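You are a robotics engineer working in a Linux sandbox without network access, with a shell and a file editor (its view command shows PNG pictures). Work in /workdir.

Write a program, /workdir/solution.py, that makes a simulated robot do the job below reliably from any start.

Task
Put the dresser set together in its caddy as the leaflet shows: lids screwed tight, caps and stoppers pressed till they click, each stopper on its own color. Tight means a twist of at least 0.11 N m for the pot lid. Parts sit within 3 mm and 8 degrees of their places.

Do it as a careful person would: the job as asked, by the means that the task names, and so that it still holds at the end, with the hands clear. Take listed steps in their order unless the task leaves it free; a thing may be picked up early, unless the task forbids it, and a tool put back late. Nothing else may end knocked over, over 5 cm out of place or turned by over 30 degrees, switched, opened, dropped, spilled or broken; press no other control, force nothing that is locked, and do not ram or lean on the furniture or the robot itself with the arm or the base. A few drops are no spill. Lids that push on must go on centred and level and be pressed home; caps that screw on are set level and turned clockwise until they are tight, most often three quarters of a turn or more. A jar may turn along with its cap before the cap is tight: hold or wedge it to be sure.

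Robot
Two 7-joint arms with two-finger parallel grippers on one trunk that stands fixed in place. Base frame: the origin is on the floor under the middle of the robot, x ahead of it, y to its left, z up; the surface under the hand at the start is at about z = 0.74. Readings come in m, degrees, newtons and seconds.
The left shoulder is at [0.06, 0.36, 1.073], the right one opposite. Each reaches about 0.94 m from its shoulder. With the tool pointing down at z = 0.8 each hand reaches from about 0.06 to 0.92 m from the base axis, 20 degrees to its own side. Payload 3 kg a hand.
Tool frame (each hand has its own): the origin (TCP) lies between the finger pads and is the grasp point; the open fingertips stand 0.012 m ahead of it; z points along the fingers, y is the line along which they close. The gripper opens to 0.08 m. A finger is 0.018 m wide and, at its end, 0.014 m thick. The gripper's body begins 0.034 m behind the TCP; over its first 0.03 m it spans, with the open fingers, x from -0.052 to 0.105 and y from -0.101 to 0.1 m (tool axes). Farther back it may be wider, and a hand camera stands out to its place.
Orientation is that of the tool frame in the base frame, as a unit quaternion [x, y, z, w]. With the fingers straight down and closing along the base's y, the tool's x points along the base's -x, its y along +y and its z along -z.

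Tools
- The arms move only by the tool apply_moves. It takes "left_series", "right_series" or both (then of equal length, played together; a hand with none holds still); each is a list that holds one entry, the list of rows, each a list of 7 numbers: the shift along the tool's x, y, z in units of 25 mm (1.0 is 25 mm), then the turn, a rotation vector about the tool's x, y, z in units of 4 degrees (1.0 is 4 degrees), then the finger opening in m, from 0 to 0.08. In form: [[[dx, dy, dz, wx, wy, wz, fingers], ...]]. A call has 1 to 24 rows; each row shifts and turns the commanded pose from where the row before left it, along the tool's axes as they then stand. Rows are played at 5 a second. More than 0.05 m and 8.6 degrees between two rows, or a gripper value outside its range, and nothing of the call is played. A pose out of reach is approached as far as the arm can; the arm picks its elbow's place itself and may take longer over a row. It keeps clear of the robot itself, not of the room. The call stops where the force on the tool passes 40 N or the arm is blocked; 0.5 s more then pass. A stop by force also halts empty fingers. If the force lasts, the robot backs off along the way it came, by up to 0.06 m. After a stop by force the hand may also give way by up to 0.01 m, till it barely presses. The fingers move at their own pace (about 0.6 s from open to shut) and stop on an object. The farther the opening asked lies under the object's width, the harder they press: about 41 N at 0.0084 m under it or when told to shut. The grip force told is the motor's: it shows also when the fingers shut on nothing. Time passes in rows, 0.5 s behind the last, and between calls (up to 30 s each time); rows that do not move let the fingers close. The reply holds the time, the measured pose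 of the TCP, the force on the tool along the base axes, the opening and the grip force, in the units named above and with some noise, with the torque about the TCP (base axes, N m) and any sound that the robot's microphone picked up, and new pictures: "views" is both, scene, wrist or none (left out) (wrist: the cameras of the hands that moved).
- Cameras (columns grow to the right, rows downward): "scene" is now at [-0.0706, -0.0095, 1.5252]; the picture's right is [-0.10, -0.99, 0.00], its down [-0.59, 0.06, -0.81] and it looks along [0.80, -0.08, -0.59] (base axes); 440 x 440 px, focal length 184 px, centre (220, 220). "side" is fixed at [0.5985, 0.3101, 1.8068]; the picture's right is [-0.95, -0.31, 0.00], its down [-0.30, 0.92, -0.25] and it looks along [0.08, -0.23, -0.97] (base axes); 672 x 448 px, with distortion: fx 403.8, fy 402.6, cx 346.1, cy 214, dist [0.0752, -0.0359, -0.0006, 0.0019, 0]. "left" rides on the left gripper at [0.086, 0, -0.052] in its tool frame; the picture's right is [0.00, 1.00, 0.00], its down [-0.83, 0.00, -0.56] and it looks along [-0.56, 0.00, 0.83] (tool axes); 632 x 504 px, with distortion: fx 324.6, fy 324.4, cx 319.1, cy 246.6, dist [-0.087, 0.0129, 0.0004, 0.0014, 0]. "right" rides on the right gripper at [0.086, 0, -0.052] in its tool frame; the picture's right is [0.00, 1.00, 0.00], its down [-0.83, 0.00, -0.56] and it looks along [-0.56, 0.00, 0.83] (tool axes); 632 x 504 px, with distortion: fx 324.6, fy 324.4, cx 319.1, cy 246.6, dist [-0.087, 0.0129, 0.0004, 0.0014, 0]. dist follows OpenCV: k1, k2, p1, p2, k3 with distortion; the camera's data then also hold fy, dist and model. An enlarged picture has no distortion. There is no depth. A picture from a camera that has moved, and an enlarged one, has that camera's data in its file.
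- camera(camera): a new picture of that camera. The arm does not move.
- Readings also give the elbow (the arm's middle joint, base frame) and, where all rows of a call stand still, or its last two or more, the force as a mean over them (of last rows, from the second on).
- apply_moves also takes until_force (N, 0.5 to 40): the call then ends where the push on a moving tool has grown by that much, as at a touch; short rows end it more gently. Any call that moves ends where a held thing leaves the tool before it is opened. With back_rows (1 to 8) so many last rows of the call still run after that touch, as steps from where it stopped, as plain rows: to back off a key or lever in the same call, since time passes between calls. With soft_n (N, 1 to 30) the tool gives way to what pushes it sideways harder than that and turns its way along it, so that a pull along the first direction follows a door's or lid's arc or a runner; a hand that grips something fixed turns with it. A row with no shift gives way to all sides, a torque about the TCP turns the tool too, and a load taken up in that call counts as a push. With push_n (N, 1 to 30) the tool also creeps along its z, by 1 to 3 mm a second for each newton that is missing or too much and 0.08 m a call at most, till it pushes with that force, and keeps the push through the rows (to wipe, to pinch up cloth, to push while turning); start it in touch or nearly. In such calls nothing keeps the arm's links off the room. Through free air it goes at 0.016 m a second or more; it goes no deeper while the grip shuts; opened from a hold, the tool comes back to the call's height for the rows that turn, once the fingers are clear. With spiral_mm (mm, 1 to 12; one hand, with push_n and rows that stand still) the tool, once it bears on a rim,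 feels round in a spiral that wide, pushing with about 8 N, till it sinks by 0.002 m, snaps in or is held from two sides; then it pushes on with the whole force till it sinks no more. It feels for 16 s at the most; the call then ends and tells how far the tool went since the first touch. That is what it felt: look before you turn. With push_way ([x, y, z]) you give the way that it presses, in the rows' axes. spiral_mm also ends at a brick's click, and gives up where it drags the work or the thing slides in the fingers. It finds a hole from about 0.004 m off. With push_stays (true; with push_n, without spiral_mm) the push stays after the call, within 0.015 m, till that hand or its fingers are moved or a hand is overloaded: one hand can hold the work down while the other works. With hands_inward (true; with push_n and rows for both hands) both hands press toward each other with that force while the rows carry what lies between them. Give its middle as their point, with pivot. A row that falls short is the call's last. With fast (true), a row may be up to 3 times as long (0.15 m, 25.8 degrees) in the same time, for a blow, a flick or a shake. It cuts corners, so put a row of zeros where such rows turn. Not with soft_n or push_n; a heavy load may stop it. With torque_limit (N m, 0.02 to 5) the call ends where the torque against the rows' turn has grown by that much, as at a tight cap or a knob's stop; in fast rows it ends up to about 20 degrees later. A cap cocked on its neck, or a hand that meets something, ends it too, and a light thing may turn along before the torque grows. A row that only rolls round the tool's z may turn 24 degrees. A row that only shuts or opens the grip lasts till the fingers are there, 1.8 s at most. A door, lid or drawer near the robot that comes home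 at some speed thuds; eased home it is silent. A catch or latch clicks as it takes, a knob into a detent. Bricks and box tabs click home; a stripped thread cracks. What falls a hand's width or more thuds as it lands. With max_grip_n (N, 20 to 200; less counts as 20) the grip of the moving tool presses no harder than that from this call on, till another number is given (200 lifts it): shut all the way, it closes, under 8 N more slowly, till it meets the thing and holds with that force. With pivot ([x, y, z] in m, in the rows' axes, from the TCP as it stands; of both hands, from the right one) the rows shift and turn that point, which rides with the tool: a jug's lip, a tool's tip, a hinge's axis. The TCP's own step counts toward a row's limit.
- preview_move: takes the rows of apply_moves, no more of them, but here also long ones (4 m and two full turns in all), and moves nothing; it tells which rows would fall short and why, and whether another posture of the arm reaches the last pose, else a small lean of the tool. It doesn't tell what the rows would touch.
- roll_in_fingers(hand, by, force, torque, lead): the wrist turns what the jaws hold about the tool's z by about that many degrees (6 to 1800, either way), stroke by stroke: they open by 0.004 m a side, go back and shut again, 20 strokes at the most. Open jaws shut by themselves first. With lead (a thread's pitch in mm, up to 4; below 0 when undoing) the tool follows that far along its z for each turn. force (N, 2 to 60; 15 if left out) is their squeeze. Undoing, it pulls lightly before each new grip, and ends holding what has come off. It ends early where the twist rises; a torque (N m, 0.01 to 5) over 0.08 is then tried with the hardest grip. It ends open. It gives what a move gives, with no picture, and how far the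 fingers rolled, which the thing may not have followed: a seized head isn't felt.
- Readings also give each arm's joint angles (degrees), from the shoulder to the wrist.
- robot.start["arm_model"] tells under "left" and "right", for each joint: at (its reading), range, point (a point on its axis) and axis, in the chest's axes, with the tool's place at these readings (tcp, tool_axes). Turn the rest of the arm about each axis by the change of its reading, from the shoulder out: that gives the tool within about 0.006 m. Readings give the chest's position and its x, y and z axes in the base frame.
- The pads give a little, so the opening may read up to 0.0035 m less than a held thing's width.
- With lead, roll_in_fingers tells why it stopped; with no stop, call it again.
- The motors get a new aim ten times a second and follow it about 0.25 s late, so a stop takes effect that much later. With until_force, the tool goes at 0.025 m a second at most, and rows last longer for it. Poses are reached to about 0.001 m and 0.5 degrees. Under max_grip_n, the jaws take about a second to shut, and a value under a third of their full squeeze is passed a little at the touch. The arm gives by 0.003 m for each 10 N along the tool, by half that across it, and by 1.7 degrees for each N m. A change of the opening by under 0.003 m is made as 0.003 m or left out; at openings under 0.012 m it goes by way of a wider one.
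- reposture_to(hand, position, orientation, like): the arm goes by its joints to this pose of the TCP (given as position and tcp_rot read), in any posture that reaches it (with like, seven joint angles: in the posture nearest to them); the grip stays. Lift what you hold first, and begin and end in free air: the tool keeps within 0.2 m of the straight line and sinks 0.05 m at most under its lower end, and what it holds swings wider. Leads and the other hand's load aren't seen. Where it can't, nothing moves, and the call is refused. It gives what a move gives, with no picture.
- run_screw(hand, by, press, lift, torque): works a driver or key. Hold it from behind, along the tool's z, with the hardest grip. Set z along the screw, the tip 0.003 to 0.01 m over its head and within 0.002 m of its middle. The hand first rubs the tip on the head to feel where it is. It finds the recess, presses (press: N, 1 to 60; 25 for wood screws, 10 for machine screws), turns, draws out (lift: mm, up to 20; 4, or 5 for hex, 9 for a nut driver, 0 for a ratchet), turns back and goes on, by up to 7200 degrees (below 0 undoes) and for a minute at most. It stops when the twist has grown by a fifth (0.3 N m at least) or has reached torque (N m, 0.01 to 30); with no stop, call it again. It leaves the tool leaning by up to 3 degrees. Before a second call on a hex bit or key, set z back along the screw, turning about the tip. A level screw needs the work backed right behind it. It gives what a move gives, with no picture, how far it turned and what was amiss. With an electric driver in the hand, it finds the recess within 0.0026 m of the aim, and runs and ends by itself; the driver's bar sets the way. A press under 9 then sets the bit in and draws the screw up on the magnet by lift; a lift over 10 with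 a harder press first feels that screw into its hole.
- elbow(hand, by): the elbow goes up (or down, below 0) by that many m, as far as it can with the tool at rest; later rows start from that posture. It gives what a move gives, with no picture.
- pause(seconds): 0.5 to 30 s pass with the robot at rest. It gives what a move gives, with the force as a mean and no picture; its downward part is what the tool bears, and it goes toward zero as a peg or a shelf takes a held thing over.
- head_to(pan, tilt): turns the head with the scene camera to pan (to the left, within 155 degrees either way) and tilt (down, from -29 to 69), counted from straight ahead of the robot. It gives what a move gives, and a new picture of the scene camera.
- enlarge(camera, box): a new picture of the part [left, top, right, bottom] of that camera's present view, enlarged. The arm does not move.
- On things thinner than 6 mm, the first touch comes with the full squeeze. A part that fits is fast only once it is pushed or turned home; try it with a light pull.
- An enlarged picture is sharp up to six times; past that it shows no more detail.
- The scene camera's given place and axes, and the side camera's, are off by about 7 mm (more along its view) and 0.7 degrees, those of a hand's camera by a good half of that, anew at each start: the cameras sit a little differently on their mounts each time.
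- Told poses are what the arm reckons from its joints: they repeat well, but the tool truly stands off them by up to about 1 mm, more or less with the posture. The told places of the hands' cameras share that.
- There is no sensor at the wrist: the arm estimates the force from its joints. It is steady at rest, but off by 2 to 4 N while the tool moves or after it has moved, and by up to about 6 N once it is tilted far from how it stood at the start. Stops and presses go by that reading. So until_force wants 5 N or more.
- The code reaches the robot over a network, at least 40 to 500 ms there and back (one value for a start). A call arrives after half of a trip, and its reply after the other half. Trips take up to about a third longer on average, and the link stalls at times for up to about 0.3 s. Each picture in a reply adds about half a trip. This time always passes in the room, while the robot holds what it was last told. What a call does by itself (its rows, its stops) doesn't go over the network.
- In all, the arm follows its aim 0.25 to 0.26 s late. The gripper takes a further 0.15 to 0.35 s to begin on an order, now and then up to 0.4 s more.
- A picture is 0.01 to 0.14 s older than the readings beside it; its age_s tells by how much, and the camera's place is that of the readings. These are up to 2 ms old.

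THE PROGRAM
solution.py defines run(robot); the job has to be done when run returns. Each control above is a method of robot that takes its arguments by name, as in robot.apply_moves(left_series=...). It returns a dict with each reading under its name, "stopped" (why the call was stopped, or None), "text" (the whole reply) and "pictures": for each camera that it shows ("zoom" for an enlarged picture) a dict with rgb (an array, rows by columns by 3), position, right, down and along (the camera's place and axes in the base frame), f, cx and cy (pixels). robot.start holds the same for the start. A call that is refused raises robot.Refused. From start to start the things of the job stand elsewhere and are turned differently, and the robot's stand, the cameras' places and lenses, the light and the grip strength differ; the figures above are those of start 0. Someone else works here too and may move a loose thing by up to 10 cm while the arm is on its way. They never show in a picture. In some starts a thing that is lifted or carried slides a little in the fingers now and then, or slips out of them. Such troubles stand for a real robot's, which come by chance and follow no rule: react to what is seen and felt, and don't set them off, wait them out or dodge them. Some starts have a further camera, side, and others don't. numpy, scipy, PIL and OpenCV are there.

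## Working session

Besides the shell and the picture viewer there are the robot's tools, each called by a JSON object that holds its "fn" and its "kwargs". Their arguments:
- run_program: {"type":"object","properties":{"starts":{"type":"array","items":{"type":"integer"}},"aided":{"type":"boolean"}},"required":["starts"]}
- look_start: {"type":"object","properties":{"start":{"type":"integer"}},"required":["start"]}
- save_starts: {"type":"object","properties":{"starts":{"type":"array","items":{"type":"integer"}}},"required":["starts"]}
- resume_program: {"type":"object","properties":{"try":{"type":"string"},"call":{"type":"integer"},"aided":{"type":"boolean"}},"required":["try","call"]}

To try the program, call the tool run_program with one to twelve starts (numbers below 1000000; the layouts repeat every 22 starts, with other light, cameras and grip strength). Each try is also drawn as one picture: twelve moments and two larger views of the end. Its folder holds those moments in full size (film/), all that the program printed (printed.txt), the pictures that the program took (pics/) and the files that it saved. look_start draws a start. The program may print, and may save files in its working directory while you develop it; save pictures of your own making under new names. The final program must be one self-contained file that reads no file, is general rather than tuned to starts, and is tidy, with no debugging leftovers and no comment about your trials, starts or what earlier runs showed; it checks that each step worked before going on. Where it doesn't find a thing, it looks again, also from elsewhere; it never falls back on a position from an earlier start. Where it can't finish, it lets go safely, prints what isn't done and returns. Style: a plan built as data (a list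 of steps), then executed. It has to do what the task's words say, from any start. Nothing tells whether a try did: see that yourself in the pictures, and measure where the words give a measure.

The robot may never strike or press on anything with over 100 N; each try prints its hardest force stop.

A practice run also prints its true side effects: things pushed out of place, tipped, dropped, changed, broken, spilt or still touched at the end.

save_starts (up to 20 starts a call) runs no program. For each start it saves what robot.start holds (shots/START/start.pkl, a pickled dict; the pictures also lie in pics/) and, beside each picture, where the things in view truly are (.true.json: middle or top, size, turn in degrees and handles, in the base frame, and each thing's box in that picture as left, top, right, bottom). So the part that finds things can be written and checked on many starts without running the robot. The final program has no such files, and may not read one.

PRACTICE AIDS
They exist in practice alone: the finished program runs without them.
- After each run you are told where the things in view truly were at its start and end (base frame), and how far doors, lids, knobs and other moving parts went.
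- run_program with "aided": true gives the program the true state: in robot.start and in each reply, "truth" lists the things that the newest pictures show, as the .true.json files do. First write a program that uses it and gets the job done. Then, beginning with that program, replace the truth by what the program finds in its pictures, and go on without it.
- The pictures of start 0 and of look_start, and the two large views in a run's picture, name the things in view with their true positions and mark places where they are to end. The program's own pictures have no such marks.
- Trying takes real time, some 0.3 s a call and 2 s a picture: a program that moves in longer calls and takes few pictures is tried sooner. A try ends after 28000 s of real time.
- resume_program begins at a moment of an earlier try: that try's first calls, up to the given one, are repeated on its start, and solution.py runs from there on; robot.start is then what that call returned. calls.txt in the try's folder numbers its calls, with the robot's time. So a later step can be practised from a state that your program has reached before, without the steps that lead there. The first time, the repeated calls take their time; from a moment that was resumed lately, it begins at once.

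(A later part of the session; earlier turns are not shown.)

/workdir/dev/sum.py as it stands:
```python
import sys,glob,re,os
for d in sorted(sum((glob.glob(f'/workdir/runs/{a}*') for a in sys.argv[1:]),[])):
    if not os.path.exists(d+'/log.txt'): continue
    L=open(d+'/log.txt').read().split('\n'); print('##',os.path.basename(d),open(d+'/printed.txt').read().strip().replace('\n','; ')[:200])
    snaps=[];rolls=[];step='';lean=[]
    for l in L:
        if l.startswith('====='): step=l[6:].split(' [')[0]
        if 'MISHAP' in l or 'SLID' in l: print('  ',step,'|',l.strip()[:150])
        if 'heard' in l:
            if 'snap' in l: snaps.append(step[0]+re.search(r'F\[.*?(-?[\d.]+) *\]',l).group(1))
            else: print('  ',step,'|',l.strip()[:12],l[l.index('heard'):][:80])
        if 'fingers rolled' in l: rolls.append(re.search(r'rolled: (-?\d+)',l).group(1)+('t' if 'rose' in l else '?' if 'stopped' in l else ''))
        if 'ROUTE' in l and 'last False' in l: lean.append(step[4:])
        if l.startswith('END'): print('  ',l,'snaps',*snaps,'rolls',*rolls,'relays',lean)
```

{"fn": "run_program", "kwargs": {"starts": [1,2,7,8,9,10]}}

```text
start 1: the program ran to its end; ended at 791 s after 309 calls; force stops 0; side effects: none; picture: runs/013_start1/film.png
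truly, at the start (base frame, m): dresser caddy middle [0.814, -0.038, 0.764], turned -91.0 degrees; scent bottle middle [0.766, 0.32, 0.775], turned -106.0 degrees; scent bottle middle [0.763, 0.417, 0.775], turned -83.0 degrees; scent bottle middle [0.796, 0.209, 0.775], turned -127.0 degrees; cream pot middle [0.609, 0.2, 0.76], turned -123.0 degrees; open lipstick middle [0.738, -0.272, 0.773], turned -109.0 degrees; cream pot middle [0.58, 0.28, 0.76], turned -97.0 degrees; open lipstick middle [0.724, -0.314, 0.773], turned -109.0 degrees; bottle stopper middle [0.644, -0.363, 0.765], turned -109.0 degrees; bottle stopper middle [0.676, -0.268, 0.765], turned -109.0 degrees; bottle stopper middle [0.66, -0.316, 0.765], turned -109.0 degrees; pot lid middle [0.818, -0.235, 0.748], turned -103.0 degrees; lipstick cap middle [0.71, -0.356, 0.763], turned -109.0 degrees; pot lid middle [0.833, -0.311, 0.748], turned -107.0 degrees; lipstick cap middle [0.696, -0.397, 0.763], turned -109.0 degrees
truly, at the end (base frame, m): dresser caddy middle [0.814, -0.038, 0.764], turned -91.0 degrees; scent bottle middle [0.849, 0.046, 0.783], turned 179.0 degrees; scent bottle middle [0.847, -0.038, 0.783], turned -84.0 degrees; scent bottle middle [0.845, -0.123, 0.783], turned -92.0 degrees; cream pot middle [0.779, 0.055, 0.768], turned -90.0 degrees; open lipstick middle [0.738, -0.272, 0.773], turned -108.0 degrees; cream pot middle [0.776, -0.129, 0.768], turned -90.0 degrees; open lipstick middle [0.724, -0.314, 0.773], turned -108.0 degrees; bottle stopper middle [0.849, 0.046, 0.829], turned -105.0 degrees; bottle stopper middle [0.847, -0.038, 0.828], turned -33.0 degrees; bottle stopper middle [0.845, -0.123, 0.828], turned -172.0 degrees; pot lid middle [0.776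, -0.129, 0.787], turned 93.0 degrees; lipstick cap middle [0.71, -0.356, 0.763], turned -108.0 degrees; pot lid middle [0.779, 0.055, 0.787], turned 148.0 degrees; lipstick cap middle [0.696, -0.397, 0.763], turned -108.0 degrees; stopper board middle [0.688, -0.325, 0.748], turned -108.0 degrees
Stopped: the pink stopper isn't seated
Not done: press the pink stopper
Not done: set the left lipstick
Not done: set the right lipstick
Not done: set the left cap
Not done: press the left cap
Not done: set the right cap
Not done: press the right cap

start 2: the program ran to its end; ended at 617 s after 213 calls; force stops 0; side effects: none; picture: runs/013_start2/film.png
truly, at the start (base frame, m): dresser caddy middle [0.749, -0.018, 0.764], turned -99.0 degrees; scent bottle middle [0.864, 0.18, 0.775], turned -109.0 degrees; scent bottle middle [0.895, 0.34, 0.775], turned -70.0 degrees; scent bottle middle [0.792, 0.214, 0.775], turned -61.0 degrees; cream pot middle [0.724, 0.226, 0.76], turned -107.0 degrees; open lipstick middle [0.674, -0.248, 0.773], turned -81.0 degrees; cream pot middle [0.743, 0.36, 0.76], turned -75.0 degrees; open lipstick middle [0.681, -0.292, 0.773], turned -81.0 degrees; bottle stopper middle [0.633, -0.372, 0.765], turned -81.0 degrees; bottle stopper middle [0.617, -0.273, 0.765], turned -81.0 degrees; bottle stopper middle [0.625, -0.323, 0.765], turned -81.0 degrees; pot lid middle [0.811, -0.275, 0.748], turned -87.0 degrees; lipstick cap middle [0.688, -0.335, 0.763], turned -81.0 degrees; pot lid middle [0.79, -0.373, 0.748], turned -124.0 degrees; lipstick cap middle [0.695, -0.379, 0.763], turned -81.0 degrees; stopper board middle [0.655, -0.318, 0.748], turned -81.0 degrees
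truly, at the end (base frame, m): dresser caddy middle [0.749, -0.018, 0.764], turned -100.0 degrees; scent bottle middle [0.795, 0.06, 0.783], turned -99.0 degrees; scent bottle middle [0.782, -0.023, 0.783], turned -110.0 degrees; scent bottle middle [0.768, -0.107, 0.783], turned -100.0 degrees; cream pot middle [0.698, -0.103, 0.768], turned -99.0 degrees; open lipstick middle [0.674, -0.248, 0.773], turned -81.0 degrees; cream pot middle [0.729, 0.079, 0.768], turned -100.0 degrees; open lipstick middle [0.681, -0.291, 0.773], turned -81.0 degrees; bottle stopper middle [0.633, -0.372, 0.765], turned -81.0 degrees; bottle stopper middle [0.617, -0.273, 0.765], turned -81.0 degrees; bottle stopper middle [0.768, -0.107, 0.829], turned -69.0 degrees; pot lid middle [0.729, 0.079, 0.787], turned 113.0 degrees; lipstick cap middle [0.688, -0.335, 0.763], turned -81.0 degrees; pot lid middle [0.698, -0.103, 0.787], turned 77.0 degrees; lipstick cap middle [0.695, -0.378, 0.763], turned -81.0 degrees; stopper board middle [0.655, -0.318, 0.748], turned -81.0 degrees
Stopped: the green stopper didn't click
Not done: press the green stopper
Not done: set the blue stopper
Not done: press the blue stopper
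Not done: set the pink stopper
Not done: press the pink stopper
Not done: set the left lipstick
Not done: set the right lipstick
Not done: set the left cap
Not done: press the left cap
Not done: set the right cap
Not done: press the right cap

start 7: the program ran to its end; ended at 307 s after 93 calls; force stops 0; side effects: none; picture: runs/013_start7/film.png
truly, at the start (base frame, m): dresser caddy middle [0.742, -0.017, 0.764], turned -74.0 degrees; scent bottle middle [0.755, 0.302, 0.775], turned -118.0 degrees; scent bottle middle [0.753, 0.38, 0.775], turned -100.0 degrees; scent bottle middle [0.782, 0.215, 0.775], turned -75.0 degrees; cream pot middle [0.666, 0.185, 0.76], turned -115.0 degrees; open lipstick middle [0.686, -0.229, 0.773], turned -74.0 degrees; cream pot middle [0.657, 0.267, 0.76], turned -127.0 degrees; open lipstick middle [0.698, -0.272, 0.773], turned -74.0 degrees; bottle stopper middle [0.66, -0.357, 0.765], turned -74.0 degrees; bottle stopper middle [0.633, -0.261, 0.765], turned -74.0 degrees; bottle stopper middle [0.647, -0.309, 0.765], turned -74.0 degrees; pot lid middle [0.933, -0.249, 0.748], turned -62.0 degrees; lipstick cap middle [0.71, -0.314, 0.763], turned -74.0 degrees; pot lid middle [0.817, -0.303, 0.748], turned -56.0 degrees; lipstick cap middle [0.722, -0.356, 0.763], turned -74.0 degrees; stopper board middle [0.675, -0.301, 0.748], turned -74.0 degrees
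truly, at the end (base frame, m): dresser caddy middle [0.742, -0.017, 0.764], turned -74.0 degrees; scent bottle middle [0.755, 0.302, 0.775], turned -118.0 degrees; scent bottle middle [0.753, 0.38, 0.775], turned -100.0 degrees; scent bottle middle [0.782, 0.215, 0.775], turned -75.0 degrees; cream pot middle [0.682, 0.061, 0.768], turned -163.0 degrees; open lipstick middle [0.686, -0.229, 0.773], turned -74.0 degrees; cream pot middle [0.733, -0.116, 0.768], turned -164.0 degrees; open lipstick middle [0.698, -0.272, 0.773], turned -74.0 degrees; bottle stopper middle [0.66, -0.357, 0.765], turned -74.0 degrees; bottle stopper middle [0.633, -0.261, 0.765], turned -74.0 degrees; bottle stopper middle [0.647, -0.309, 0.765], turned -74.0 degrees; pot lid middle [0.993, -0.315, 0.748], turned -59.0 degrees; lipstick cap middle [0.71, -0.314, 0.763], turned -74.0 degrees; pot lid middle [0.682, 0.061, 0.787], turned 157.0 degrees; lipstick cap middle [0.722, -0.356, 0.763], turned -74.0 degrees; stopper board middle [0.675, -0.301, 0.748], turned -74.0 degrees
Stopped: no hand can take the right lid
Not done: set the right lid
Not done: screw the right lid
Not done: set the green bottle
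Not done: set the blue bottle
Not done: set the pink bottle
Not done: set the green stopper
Not done: press the green stopper
Not done: set the blue stopper
Not done: press the blue stopper
Not done: set the pink stopper
Not done: press the pink stopper
Not done: set the left lipstick
Not done: set the right lipstick
Not done: set the left cap
Not done: press the left cap
Not done: set the right cap
Not done: press the right cap

start 8: the program ran to its end; ended at 652 s after 250 calls; force stops 0; side effects: none; picture: runs/013_start8/film.png
truly, at the start (base frame, m): dresser caddy middle [0.777, 0.008, 0.764], turned -95.0 degrees; scent bottle middle [0.898, 0.276, 0.775], turned -109.0 degrees; scent bottle middle [0.756, 0.342, 0.775], turned -106.0 degrees; scent bottle middle [0.749, 0.242, 0.775], turned -67.0 degrees; cream pot middle [0.614, 0.15, 0.76], turned -71.0 degrees; open lipstick middle [0.721, -0.247, 0.773], turned -116.0 degrees; cream pot middle [0.623, 0.35, 0.76], turned -56.0 degrees; open lipstick middle [0.701, -0.287, 0.773], turned -116.0 degrees; bottle stopper middle [0.616, -0.326, 0.765], turned -116.0 degrees; bottle stopper middle [0.66, -0.236, 0.765], turned -116.0 degrees; bottle stopper middle [0.638, -0.281, 0.765], turned -116.0 degrees; pot lid middle [0.799, -0.244, 0.748], turned -122.0 degrees; lipstick cap middle [0.682, -0.327, 0.763], turned -116.0 degrees; pot lid middle [0.842, -0.362, 0.748], turned -84.0 degrees; lipstick cap middle [0.663, -0.366, 0.763], turned -116.0 degrees; stopper board middle [0.665, -0.294, 0.748], turned -116.0 degrees
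truly, at the end (base frame, m): dresser caddy middle [0.777, 0.009, 0.764], turned -95.0 degrees; scent bottle middle [0.818, 0.09, 0.783], turned -94.0 degrees; scent bottle middle [0.811, 0.006, 0.783], turned -65.0 degrees; scent bottle middle [0.803, -0.079, 0.783], turned -96.0 degrees; cream pot middle [0.75, 0.104, 0.768], turned -95.0 degrees; open lipstick middle [0.721, -0.247, 0.773], turned -116.0 degrees; cream pot middle [0.734, -0.08, 0.768], turned 175.0 degrees; open lipstick middle [0.701, -0.287, 0.773], turned -116.0 degrees; bottle stopper middle [0.616, -0.326, 0.765], turned -116.0 degrees; bottle stopper middle [0.811, 0.006, 0.829], turned -53.0 degrees; bottle stopper middle [0.803, -0.079, 0.828], turned -8.0 degrees; pot lid middle [0.734, -0.08, 0.787], turned 68.0 degrees; lipstick cap middle [0.682, -0.327, 0.763], turned -116.0 degrees; pot lid middle [0.75, 0.104, 0.787], turned 107.0 degrees; lipstick cap middle [0.663, -0.366, 0.763], turned -116.0 degrees; stopper board middle [0.665, -0.294, 0.748], turned -116.0 degrees
Stopped: the blue stopper didn't click
Not done: press the blue stopper
Not done: set the pink stopper
Not done: press the pink stopper
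Not done: set the left lipstick
Not done: set the right lipstick
Not done: set the left cap
Not done: press the left cap
Not done: set the right cap
Not done: press the right cap

start 9: the program ran to its end; ended at 672 s after 264 calls; force stops 0; side effects: none; picture: runs/013_start9/film.png
truly, at the start (base frame, m): dresser caddy middle [0.78, -0.025, 0.764], turned -72.0 degrees; scent bottle middle [0.837, 0.174, 0.775], turned -114.0 degrees; scent bottle middle [0.885, 0.296, 0.775], turned -61.0 degrees; scent bottle middle [0.913, 0.217, 0.775], turned -55.0 degrees; cream pot middle [0.71, 0.231, 0.76], turned -87.0 degrees; open lipstick middle [0.702, -0.267, 0.773], turned -107.0 degrees; cream pot middle [0.64, 0.226, 0.76], turned -90.0 degrees; open lipstick middle [0.689, -0.31, 0.773], turned -107.0 degrees; bottle stopper middle [0.61, -0.361, 0.765], turned -107.0 degrees; bottle stopper middle [0.64, -0.265, 0.765], turned -107.0 degrees; bottle stopper middle [0.625, -0.313, 0.765], turned -107.0 degrees; pot lid middle [0.802, -0.244, 0.748], turned -106.0 degrees; lipstick cap middle [0.676, -0.352, 0.763], turned -107.0 degrees; pot lid middle [0.79, -0.381, 0.748], turned -117.0 degrees; lipstick cap middle [0.663, -0.394, 0.763], turned -107.0 degrees; stopper board middle [0.654, -0.322, 0.748], turned -107.0 degrees
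truly, at the end (base frame, m): dresser caddy middle [0.78, -0.025, 0.764], turned -72.0 degrees; scent bottle middle [0.785, 0.065, 0.783], turned -71.0 degrees; scent bottle middle [0.812, -0.015, 0.783], turned -87.0 degrees; scent bottle middle [0.837, -0.096, 0.783], turned -72.0 degrees; cream pot middle [0.774, -0.124, 0.768], turned -162.0 degrees; open lipstick middle [0.702, -0.267, 0.773], turned -107.0 degrees; cream pot middle [0.717, 0.051, 0.768], turned -73.0 degrees; open lipstick middle [0.689, -0.309, 0.773], turned -107.0 degrees; bottle stopper middle [0.61, -0.361, 0.765], turned -107.0 degrees; bottle stopper middle [0.813, -0.015, 0.829], turned -12.0 degrees; bottle stopper middle [0.837, -0.096, 0.828], turned 48.0 degrees; pot lid middle [0.717, 0.051, 0.787], turned 91.0 degrees; lipstick cap middle [0.676, -0.351, 0.763], turned -107.0 degrees; pot lid middle [0.774, -0.124, 0.787], turned 83.0 degrees; lipstick cap middle [0.663, -0.394, 0.763], turned -107.0 degrees; stopper board middle [0.654, -0.322, 0.748], turned -107.0 degrees
Stopped: the blue stopper didn't click
Not done: press the blue stopper
Not done: set the pink stopper
Not done: press the pink stopper
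Not done: set the left lipstick
Not done: set the right lipstick
Not done: set the left cap
Not done: press the left cap
Not done: set the right cap
Not done: press the right cap

start 10: the program ran to its end; ended at 623 s after 239 calls; force stops 0; side effects: none; picture: runs/013_start10/film.png
truly, at the start (base frame, m): dresser caddy middle [0.757, -0.006, 0.764], turned -108.0 degrees; scent bottle middle [0.817, 0.302, 0.775], turned -66.0 degrees; scent bottle middle [0.761, 0.418, 0.775], turned -85.0 degrees; scent bottle middle [0.745, 0.214, 0.775], turned -100.0 degrees; cream pot middle [0.656, 0.202, 0.76], turned -75.0 degrees; open lipstick middle [0.682, -0.239, 0.773], turned -59.0 degrees; cream pot middle [0.603, 0.304, 0.76], turned -101.0 degrees; open lipstick middle [0.705, -0.276, 0.773], turned -59.0 degrees; bottle stopper middle [0.69, -0.369, 0.765], turned -59.0 degrees; bottle stopper middle [0.639, -0.283, 0.765], turned -59.0 degrees; bottle stopper middle [0.664, -0.326, 0.765], turned -59.0 degrees; pot lid middle [0.862, -0.204, 0.748], turned -75.0 degrees; lipstick cap middle [0.727, -0.314, 0.763], turned -59.0 degrees; pot lid middle [0.871, -0.333, 0.748], turned -128.0 degrees; lipstick cap middle [0.75, -0.352, 0.763], turned -59.0 degrees; stopper board middle [0.69, -0.311, 0.748], turned -59.0 degrees
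truly, at the end (base frame, m): dresser caddy middle [0.757, -0.006, 0.764], turned -108.0 degrees; scent bottle middle [0.814, 0.064, 0.783], turned -108.0 degrees; scent bottle middle [0.789, -0.015, 0.783], turned -73.0 degrees; scent bottle middle [0.763, -0.096, 0.783], turned -108.0 degrees; cream pot middle [0.751, 0.093, 0.768], turned -107.0 degrees; open lipstick middle [0.682, -0.239, 0.773], turned -59.0 degrees; cream pot middle [0.694, -0.082, 0.768], turned -108.0 degrees; open lipstick middle [0.705, -0.276, 0.773], turned -59.0 degrees; bottle stopper middle [0.69, -0.369, 0.765], turned -59.0 degrees; bottle stopper middle [0.789, -0.015, 0.829], turned -104.0 degrees; bottle stopper middle [0.763, -0.096, 0.828], turned -49.0 degrees; pot lid middle [0.751, 0.093, 0.787], turned 133.0 degrees; lipstick cap middle [0.727, -0.314, 0.763], turned -59.0 degrees; pot lid middle [0.694, -0.082, 0.787], turned 36.0 degrees; lipstick cap middle [0.75, -0.352, 0.763], turned -59.0 degrees; stopper board middle [0.69, -0.311, 0.748], turned -59.0 degrees
Stopped: the blue stopper didn't click
Not done: press the blue stopper
Not done: set the pink stopper
Not done: press the pink stopper
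Not done: set the left lipstick
Not done: set the right lipstick
Not done: set the left cap
Not done: press the left cap
Not done: set the right cap
Not done: press the right cap
```

```bash
cd /workdir; python dev/sum.py 013 | cut -c1-170; awk '/===== press green stopper/,/END/' runs/013_start2/log.txt | grep -E "^    \[|HEIGHT|MISHAP" | head -24 | cut -c1-200
```

```text
## 013_start1 Stopped: the pink stopper isn't seated; Not done: press the pink stopper; Not done: set the left lipstick; Not done: set the right lipstick; Not done: set t
   press pink stopper | MISHAP [266] v100 the pink stopper didn't click
   press pink stopper | MISHAP [274] v103 the pink stopper didn't click
   press pink stopper | MISHAP [282] v106 the pink stopper didn't click
   press pink stopper | MISHAP [290] v109 the pink stopper isn't seated
   press pink stopper | MISHAP [298] v112 the pink stopper didn't click
   press pink stopper | MISHAP [306] v115 the pink stopper isn't seated
   END 309 calls 115 views t 791.3 snaps p18.9 p17.8 rolls 493t 10t 2t 523t 9t 2t relays ['right pot', 'green bottle', 'blue bottle', 'pink stopper']
## 013_start10 Stopped: the blue stopper didn't click; Not done: press the blue stopper; Not done: set the pink stopper; Not done: press the pink stopper; Not done: set t
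   press blue stopper | MISHAP [197] v78 the blue stopper didn't click
   press blue stopper | MISHAP [205] v81 the blue stopper didn't click
   press blue stopper | MISHAP [213] v84 the blue stopper didn't click
   press blue stopper | MISHAP [221] v87 the blue stopper didn't click
   press blue stopper | MISHAP [229] v90 the blue stopper didn't click
   press blue stopper | MISHAP [237] v93 the blue stopper didn't click
   END 239 calls 93 views t 623.1 snaps p20.9 rolls 493t 9t 2t 492t 10t 2t relays ['green bottle']
## 013_start2 Stopped: the green stopper didn't click; Not done: press the green stopper; Not done: set the blue stopper; Not done: press the blue stopper; Not done: set 
   press green stopper | MISHAP [171] v70 the green stopper didn't click
   press green stopper | MISHAP [179] v73 the green stopper didn't click
   press green stopper | MISHAP [187] v76 the green stopper didn't click
   press green stopper | MISHAP [195] v79 the green stopper didn't click
   press green stopper | MISHAP [203] v82 the green stopper didn't click
   press green stopper | MISHAP [211] v85 the green stopper didn't click
   END 213 calls 85 views t 617.1 snaps rolls 508t 2t 1t 505t 9t 2t relays []
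## 013_start7 Stopped: no hand can take the right lid; Not done: set the right lid; Not done: screw the right lid; Not done: set the green bottle; Not done: set the blue 
   set right lid | MISHAP [89] v40 the right lid isn't where it was
   set right lid | MISHAP [91] v41 no hand can take the right lid
   set right lid | MISHAP [91] v41 no hand can take the right lid
   set right lid | MISHAP [91] v41 no hand can take the right lid
   set right lid | MISHAP [91] v41 no hand can take the right lid
   set right lid | MISHAP [91] v41 no hand can take the right lid
   END 93 calls 41 views t 306.5 snaps rolls 501t 10t 1t relays ['right pot']
## 013_start8 Stopped: the blue stopper didn't click; Not done: press the blue stopper; Not done: set the pink stopper; Not done: press the pink stopper; Not done: set th
   set green bottle | MISHAP [124] v49 the green bottle stuck on its way down
   press blue stopper | MISHAP [207] v80 the blue stopper didn't click
   press blue stopper | MISHAP [215] v83 the blue stopper didn't click
   press blue stopper | MISHAP [223] v86 the blue stopper didn't click
   press blue stopper | MISHAP [231] v89 the blue stopper didn't click
   press blue stopper | MISHAP [239] v92 the blue stopper didn't click
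   press blue stopper | MISHAP [247] v95 the blue stopper didn't click
   END 250 calls 95 views t 652.3 snaps p23.7 rolls 518t 10t 1t 495t 10t 2t relays ['green bottle']
## 013_start9 Stopped: the blue stopper didn't click; Not done: press the blue stopper; Not done: set the pink stopper; Not done: press the pink stopper; Not done: set th
   set right lid | MISHAP [91] v39 the right lid isn't where it was
   set green bottle | MISHAP [121] v50 the green bottle isn't where it was
   press blue stopper | MISHAP [221] v88 the blue stopper didn't click
   press blue stopper | MISHAP [229] v91 the blue stopper didn't click
   press blue stopper | MISHAP [237] v94 the blue stopper didn't click
   press blue stopper | MISHAP [245] v97 the blue stopper didn't click
   press blue stopper | MISHAP [253] v100 the blue stopper didn't click
   press blue stopper | MISHAP [261] v103 the blue stopper didn't click
   END 264 calls 103 views t 671.9 snaps p18.7 rolls 493t 9t 6t 499t 14t 1t relays ['right pot', 'green bottle', 'green bottle']
    [165] t=522.8 right (768.1,-107.0,901.9|-129.2,179.7) F[-0.6 -0.3  0.1] T[ 1.   0.9 -0.2]e-1 g0.0/34.1 j7 -28.1 []
    [166] t=524.7 right (768.1,-107.2,870.4|-129.2,179.7) F[-1.  -0.4  0.3] T[ 1.7  0.2 -0.4]e-1 g0.0/34.0 j7 -28.0 []
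    [167] t=526.4 right (768.0,-107.1,869.6|-129.2,179.7) F[-1.8 -0.6  0.2] T[ 1.9 -1.6 -0.1]e-1 g0.0/33.5 j7 -28.0 []
    [168] t=529.1 right (768.8,-107.0,862.6|-129.2,179.7) F[-0.8  0.2  0.1] T[ 0.6  0.  -0.8]e-1 g0.0/33.9 j7 -28.2 ['stopped in row 7 (right hand): UF']
    [169] t=532.9 right (770.0,-106.6,862.1|-129.2,179.1) F[-3.4 -0.7 18.4] T[ 2.  -1.1 -0.4]e-1 g0.0/34.2 j7 -28.2 []
    [170] t=534.4 right (768.4,-107.7,903.9|-129.2,179.7) F[-0.9  0.4 -1.1] T[ 1.7 -0.5 -1. ]e-1 g0.0/34.0 j7 -28.4 []
    [171] t=535.5 right (768.5,-107.6,904.0|-129.2,179.7) F[-0.8 -0.1 -1.1] T[ 1.9 -0.3 -1. ]e-1 g0.0/33.7 j7 -28.4 []
  HEIGHT green stopper (-0.6,0.5,62.0|-0.0,0.0) seen 0.93 edges 0.84 paint 0.88
  MISHAP [171] v70 the green stopper didn't click
    [172] t=537.4 right (769.3,-107.1,958.0|-129.2,179.7) F[-0.7  0.  -1.3] T[ 2.3 -0.2 -0.3]e-1 g0.0/33.9 j7 -28.6 []
    [173] t=539.1 right (767.5,-107.0,899.7|-129.7,179.6) F[-1.3 -0.9 -0.9] T[ 2.3 -1.3 -0.5]e-1 g0.0/34.2 j7 -27.9 []
    [174] t=540.8 right (768.7,-106.5,868.9|-129.2,179.8) F[-0.4  0.9  1.1] T[ 0.1  0.4 -0.1]e-1 g0.0/33.4 j7 -27.9 []
    [175] t=541.8 right (768.6,-106.6,868.6|-129.2,179.9) F[-0.4  1.   0.6] T[ 0.6  0.5 -0.1]e-1 g0.0/34.2 j7 -27.9 []
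    [176] t=544.4 right (769.2,-106.4,862.7|-129.2,179.9) F[-1.  -0.4 -0.3] T[ 1.4  0.3 -0.1]e-1 g0.0/34.2 j7 -27.9 ['stopped in row 7 (right hand): UF']
    [177] t=548.1 right (770.7,-105.8,862.1|-129.2,179.4) F[-2.1 -2.2 19.4] T[ 2.5  0.3 -0.3]e-1 g0.0/34.0 j7 -27.9 []
    [178] t=549.7 right (769.6,-106.7,903.9|-129.2,179.9) F[-0.6 -0.2 -1.4] T[ 1.1  0.9 -0.5]e-1 g0.0/34.2 j7 -28.1 []
    [179] t=550.7 right (769.5,-106.6,903.9|-129.2,179.9) F[-0.6 -0.4 -1.2] T[1.2 0.6 0. ]e-1 g0.0/34.0 j7 -28.1 []
  HEIGHT green stopper (-0.2,0.4,61.4|-0.0,0.0) seen 0.93 edges 0.91 paint 0.88
  MISHAP [179] v73 the green stopper didn't click
    [180] t=552.6 right (769.2,-106.9,958.5|-129.2,179.9) F[-0.4  0.2 -1.1] T[ 0.9  1.6 -0.5]e-1 g0.0/33.5 j7 -28.4 []
    [181] t=554.3 right (768.0,-106.6,898.9|-129.7,179.9) F[-0.9  1.  -0.7] T[ 0.6 -0.5 -0.3]e-1 g0.0/33.3 j7 -27.5 []
    [182] t=555.8 right (768.3,-106.6,869.3|-129.2,179.9) F[-0.9 -0.9 -0.4] T[ 2.   1.  -0.3]e-1 g0.0/34.0 j7 -27.9 []
    [183] t=556.8 right (768.3,-106.6,869.4|-129.2,179.9) F[-0.9 -1.  -0.6] T[ 2.1  0.9 -0.4]e-1 g0.0/34.7 j7 -27.9 []
    [184] t=559.5 right (769.0,-106.4,862.7|-129.2,179.9) F[-1.  -0.5  0.6] T[ 1.7  0.9 -0.7]e-1 g0.0/33.7 j7 -27.9 ['stopped in row 7 (right hand): UF']
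```

```bash
cd /workdir && ls && wc -l src/*.py && cat dev/build.py && cat src/00_head.py src/10_maths.py src/20_shapes.py src/25_kinds.py
```

```text
dev
pics
runs
shots
solution.py
src
start0
view
   17 src/00_head.py
   82 src/10_maths.py
  152 src/20_shapes.py
   58 src/25_kinds.py
  130 src/30_vision.py
  188 src/35_fitting.py
  189 src/40_arms.py
  346 src/50_bench.py
  122 src/60_grasps.py
  111 src/70_handling.py
  130 src/80_job.py
 1525 total
import glob,sys
parts=[open(f).read().strip('\n') for f in sorted(glob.glob('/workdir/src/*.py'))]
text='\n\n\n'.join(parts)+'\n'
for f in sys.argv[1:]: text+='\n'+open(f).read()
open('/workdir/solution.py','w').write(text); compile(text,'s','exec'); print(len(text.split('\n')),'lines')
"""Puts the dresser set together in its caddy, in the leaflet's order.

The hand cameras find the parts by colour and measure them by fitting their outlines. The job is
a list of steps (PLAN); each step is carried out, checked, and tried again if the check fails.
"""

import contextlib
import functools
import itertools
import math
from dataclasses import dataclass

import cv2
import numpy as np
from scipy.optimize import least_squares
from scipy.spatial.transform import Rotation

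# ----------------------------------------------------------------- geometry

MM = 0.001
UP = np.array([0.0, 0.0, 1.0])


def unit(v):
    return v / np.maximum(np.linalg.norm(v, axis=-1, keepdims=True), 1e-12)


def grid(xs, ys, zs):
    return np.stack(np.meshgrid(xs, ys, zs, indexing="ij"), -1).reshape(-1, 3)


def frame(position=(0, 0, 0), rotation=None):
    """A 4 x 4 pose."""
    pose = np.eye(4)
    pose[:3, 3] = position
    if rotation is not None:
        pose[:3, :3] = rotation
    return pose


def turn(axis, degrees):
    return Rotation.from_euler(axis, degrees, degrees=True).as_matrix()


def upright(x, y, z, yaw=0.0):
    return frame((x, y, z), turn("z", yaw))


def inverse(pose):
    back = pose[:3, :3].T
    return frame(-back @ pose[:3, 3], back)


def carry(pose, points):
    return np.asarray(points) @ pose[:3, :3].T + pose[:3, 3]


def shifted(pose, by):
    return frame(pose[:3, 3] + by, pose[:3, :3])


def raised(pose, by):
    return shifted(pose, UP * by)


def nudged(pose, step, pivot):
    """The pose shifted by step[:3] and turned by the rotation vector step[3:] about pivot."""
    rot = Rotation.from_rotvec(step[3:]).as_matrix()
    return frame(pivot + step[:3] + rot @ (pose[:3, 3] - pivot), rot @ pose[:3, :3])


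def rotation_between(a, b):
    """Rotation vector (base axes, radians) that turns pose a into pose b."""
    return Rotation.from_matrix(b[:3, :3] @ a[:3, :3].T).as_rotvec()


def angle_between(a, b):
    return math.degrees(np.linalg.norm(rotation_between(a, b)))


def gap_between(a, b):
    return float(np.linalg.norm(a[:3, 3] - b[:3, 3]))


def offset_between(a, b):
    """Horizontal distance."""
    return float(np.linalg.norm(a[:2, 3] - b[:2, 3]))


def yaw_of(pose):
    return math.degrees(math.atan2(pose[1, 0], pose[0, 0]))


def lean_of(pose):
    return math.degrees(math.acos(np.clip(pose[2, 2], -1, 1)))


def wrap(degrees, period=360.0):
    return (degrees + period / 2) % period - period / 2
# ------------------------------------------------------------------- shapes
# Sizes are given in mm, in the thing's own frame: origin under its middle, z up.
# Each solid tells its outline as seen from an eye (points and tangents) and
# the distance of points from its surface (negative inside).


def spaced(length, spacing):
    count = max(2, int(round(length / spacing)))
    return (np.arange(count) + 0.5) / count


def circle(radius, z, spacing, centre=(0.0, 0.0)):
    angle = 2 * np.pi * spaced(max(2 * np.pi * radius, 12 * spacing), spacing)
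    out = np.stack([np.cos(angle), np.sin(angle), 0 * angle], 1)
    return out * radius + [centre[0], centre[1], z], np.cross(UP, out)


def line(a, b, spacing):
    a, b = np.asarray(a, float), np.asarray(b, float)
    points = a + spaced(np.linalg.norm(b - a), spacing)[:, None] * (b - a)
    return points, np.tile(unit(b - a), (len(points), 1))


class Turned:
    """A solid of revolution. profile: (radius, z) from bottom to top; rings: its visible circles."""

    def __init__(self, profile, rings=()):
        self.profile = np.array(profile, float) * MM
        self.rings = np.array(rings, float).reshape(-1, 2) * MM
        (_, low), (_, high) = self.profile[0], self.profile[-1]
        self.loop = np.vstack([[0, low], self.profile, [0, high]])
        wide = self.profile[:, 0].max()
        self.low, self.high = np.array([-wide, -wide, low]), np.array([wide, wide, high])

    def outline(self, eye, spacing):
        pieces = [circle(r, z, spacing) for r, z in self.rings]
        steps = np.diff(self.loop, axis=0)
        normals = unit(np.stack([steps[:, 1], -steps[:, 0]], 1))
        away, bearing = math.hypot(eye[0], eye[1]), math.atan2(eye[1], eye[0])
        for k, (r, z) in enumerate(self.profile):
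            if len(self.rings) and np.abs(self.rings - (r, z)).sum(1).min() < 1e-6:
                continue
            points, tangents = circle(r, z, spacing)
            out, view = unit(points * [1, 1, 0]), eye - points
            faces = [nr * np.sum(out * view, 1) + nz * view[:, 2] for nr, nz in normals[k:k + 2]]
            edge = faces[0] * faces[1] < 0
            pieces.append((points[edge], tangents[edge]))
        for (r0, z0), (r1, z1), (nr, nz) in zip(self.profile, self.profile[1:], normals[1:]):
            cosine = (r0 - nz * (eye[2] - z0) / max(nr, 1e-6)) / max(away, 1e-6)
            if nr > 0.05 and abs(cosine) < 1 and z1 - z0 > 1.5 * MM:
                for angle in (bearing + math.acos(cosine), bearing - math.acos(cosine)):
                    c, s = math.cos(angle), math.sin(angle)
                    pieces.append(line((r0 * c, r0 * s, z0), (r1 * c, r1 * s, z1), spacing))
        return pieces

    def distance(self, points):
        flat = np.stack([np.hypot(points[..., 0], points[..., 1]), points[..., 2]], -1)
        nearest = np.full(flat.shape[:-1], np.inf)
        for a, b in zip(self.loop, self.loop[1:]):
            share = np.clip((flat - a) @ (b - a) / max((b - a) @ (b - a), 1e-18), 0, 1)
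            nearest = np.minimum(nearest, np.linalg.norm(flat - a - share[..., None] * (b - a), axis=-1))
        wall = np.interp(flat[..., 1], self.profile[:, 1], self.profile[:, 0], left=-1, right=-1)
        return np.where(flat[..., 0] < wall, -nearest, nearest)

    def skin(self, spacing):
        loop = np.vstack([line((*a, 0), (*b, 0), spacing)[0][:, :2] for a, b in zip(self.loop, self.loop[1:])])
        return np.vstack([circle(r, z, spacing)[0] for r, z in np.vstack([loop, self.profile])])


class Block:
    """A box between two corners, its edges rounded; holes: (x, y, width, depth) or (x, y, diameter) in its top."""

    def __init__(self, low, high, rounding=0.0, holes=(), drawn=True):
        self.low, self.high = np.array(low, float) * MM, np.array(high, float) * MM
        self.middle, self.rounding = (self.low + self.high) / 2, rounding * MM
        self.core = (self.high - self.low) / 2 - self.rounding
        self.holes, self.drawn = [np.array(hole, float) * MM for hole in holes], drawn

    def outline(self, eye, spacing):
        pieces, axes = [], np.eye(3)
        for k, si, sj in itertools.product(range(3), (-1, 1), (-1, 1)) if self.drawn else ():
            ni, nj = si * axes[(k + 1) % 3], sj * axes[(k + 2) % 3]
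            mid = self.middle + (ni + nj) * self.core
            view = (eye - mid) * (1 - axes[k])
            sees = (view @ ni > self.rounding, view @ nj > self.rounding)
            if sees[0] != sees[1] or (all(sees) and not self.rounding):
                side = unit(np.cross(axes[k], view))
                mid = mid + self.rounding * side * np.sign(side @ (ni + nj))
                pieces.append(line(mid - axes[k] * self.core, mid + axes[k] * self.core, spacing))
        for x, y, *size in self.holes:
            if len(size) == 1:
                pieces.append(circle(size[0] / 2, self.high[2], spacing / 2, (x, y)))
                continue
            corners = [(x + i * size[0] / 2, y + j * size[1] / 2, self.high[2])
                       for i, j in ((-1, -1), (1, -1), (1, 1), (-1, 1), (-1, -1))]
            pieces += [line(a, b, spacing / 2) for a, b in zip(corners, corners[1:])]
        return pieces

    def distance(self, points):
        out = np.abs(points - self.middle) - self.core
        return np.linalg.norm(np.maximum(out, 0), axis=-1) + np.minimum(out.max(-1), 0) - self.rounding

    def skin(self, spacing):
        points = grid(*(np.linspace(a, b, 2 + int((b - a) / spacing)) for a, b in zip(self.low, self.high)))
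        points = points[(np.isclose(points, self.low) | np.isclose(points, self.high)).any(1)]
        inner = np.clip(points, self.middle - self.core, self.middle + self.core)
        return inner + self.rounding * unit(points - inner) if self.rounding else points


class Shape:
    """Solids that make up one thing."""

    def __init__(self, *solids):
        self.solids = solids
        self.low = np.min([s.low for s in solids], 0)
        self.high = np.max([s.high for s in solids], 0)
        self.middle, self.height = (self.low + self.high) / 2, self.high[2]
        self.size = float(np.linalg.norm(self.high - self.low))

    def distance(self, points):
        return np.min([s.distance(points) for s in self.solids], 0)

    def skin(self):
        return np.vstack([s.skin(max(5 * MM, self.size / 40)) for s in self.solids])

    def heart(self):
        """Points well inside the first solid, where the thing's colour must show."""
        body = self.solids[0]
        points = (body.low + body.high) / 2 + (body.high - body.low) * grid(*[np.linspace(-0.38, 0.38, 5)] * 3)
        return points[body.distance(points) < -1.2 * MM]

    def hides(self, points, eye, margin):
        """Which points (own frame) this shape, grown by margin, hides from the eye."""
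        hidden, ray = np.zeros(len(points), bool), eye - points
        ray = np.where(np.abs(ray) < 1e-9, 1e-9, ray)
        for solid in self.solids:
            ends = np.stack([(solid.low - margin - points) / ray, (solid.high + margin - points) / ray])
            enter, leave = np.maximum(ends.min(0).max(1), 0), np.minimum(ends.max(0).min(1), 1)
            met = np.flatnonzero((enter < leave) & ~hidden)
            if len(met):
                along = enter[met, None] + (leave - enter)[met, None] * spaced(12, 1)
                probes = points[met, None] + along[..., None] * ray[met, None]
                hidden[met] = (solid.distance(probes) < margin).any(1)
        return hidden

    def outline(self, eye, spacing):
        pieces = [piece for s in self.solids for piece in s.outline(eye, spacing)]
        points, tangents = (np.vstack(part) for part in zip(*pieces))
        shown = ~self.hides(points, eye, -0.08 * MM)
        return points[shown], tangents[shown]
# -------------------------------------------------------------- the set's parts


@dataclass(frozen=True)
class Kind:
    """paint: colour of the shape's first solid; period: the turn that leaves it the same, 0 if round;
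    grips: heights (mm) at which the fingers may take it."""
    shape: Shape
    paint: str
    period: float = 0
    grips: tuple = ()


def bottle(body):
    return Shape(body, Turned([(9.5, 55.7), (9.5, 71)], rings=[(9.5, 55.7), (9.5, 71)]))


TABLE = 0.74
POCKETS = {"left pot": (-92, -36, 46, 46), "right pot": (92, -36, 46, 46),
           "green": (85, 33, 52, 30), "blue": (0, 33, 43.8), "pink": (-85, 33, 40, 40),
           "left lipstick": (-22, -36, 20.6), "right lipstick": (22, -36, 20.6)}

CADDY = Kind(Shape(Block((-135, -75, 3), (135, 75, 23), holes=POCKETS.values()),
                   Block((-130, 66, 43), (130, 72, 48), 2, drawn=False),
                   Block((-130, 66, 23), (-124, 72, 48), 2, drawn=False),
                   Block((124, 66, 23), (130, 72, 48), 2, drawn=False)), "red wood", 360)
BOARD = Kind(Shape(Block((-90, -55, 0), (90, 55, 16))), "pale wood", 180)
POT = Kind(Shape(Block((-22, -22, 0), (22, 22, 30), 4.1),
                 Turned([(17.4, 30), (17.4, 38.8), (16.2, 40)], rings=[(13, 40)])), "white", 90, (28,))
LID = Kind(Shape(Turned([(21.45, 0), (21.45, 15.2), (17, 16.5), (1, 17)], rings=[(21.45, 15.2)])), "gold", 0, (15, 18))
BOTTLES = {"green": Kind(bottle(Block((-25, -14, 0), (25, 14, 55.7), 4.3)), "green", 180, (45, 72)),
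           "pink": Kind(bottle(Block((-19, -19, 0), (19, 19, 55.7), 4.3)), "pink", 90, (45, 72)),
           "blue": Kind(bottle(Turned([(19, 0), (20.9, 1.5), (20.9, 47.6), (18.2, 53.7), (9.5, 55.7)])),
                        "blue", 0, (44, 72))}
STOPPER = Shape(Turned([(7, 15), (10.8, 19.8), (10.8, 30), (8.4, 36.5), (1.5, 39.7)]),
                Turned([(3.6, 0), (4.8, 2), (4.8, 11), (8.9, 11), (8.9, 15)]))
STOPPERS = {colour: Kind(STOPPER, colour, 0, (27, 30)) for colour in BOTTLES}
LIPSTICK = Kind(Shape(Turned([(8.45, 0), (9.45, 1), (9.45, 28.1)]),
                      Turned([(7.35, 28.1), (7.35, 42.6), (6.2, 44.7), (5.75, 44.7), (5.75, 52.9), (2, 59)],
                             rings=[(7.35, 28.1), (5.75, 44.7)])), "gold", 0, (29,))
CAP = Kind(Shape(Turned([(10.45, 0), (10.45, 37), (1, 38)], rings=[(10.45, 37)])), "black", 0, (29,))
LEAFLET = Kind(Shape(Block((-210, 0, 0), (210, 6, 304))), "white", 360)
LEAFLET_LEAN = turn("x", -29)

# Where the small parts are handed out on the board (mm).
BOARD_PLACES = {"pink stopper": (50, -30, 5), "green stopper": (0, -30, 5), "blue stopper": (-50, -30, 5),
                "left lipstick": (-66, 30, 4), "right lipstick": (-22, 30, 4),
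                "left cap": (22, 30, 4), "right cap": (66, 30, 4)}

# Log brightness, log red/green and log blue/green against the table: (middle, spread).
PAINTS = {"red wood": ((-0.9, 0.53, -0.28), (0.95, 0.22, 0.2)),
          "pale wood": ((-0.1, 0.15, -0.34), (0.45, 0.11, 0.16)),
          "white": ((0.48, -0.02, -0.01), (0.33, 0.1, 0.1)),
          "black": ((-1.8, 0.1, -0.1), (1.1, 0.35, 0.5)),
          "gold": ((-0.3, 0.21, -1.05), (0.75, 0.18, 0.5)),
          "pink": ((0.05, 0.3, 0.11), (0.65, 0.21, 0.12)),
          "green": ((-0.15, -0.4, -0.22), (0.7, 0.23, 0.2)),
          "blue": ((-0.1, -0.32, 0.38), (0.7, 0.2, 0.22))}
```

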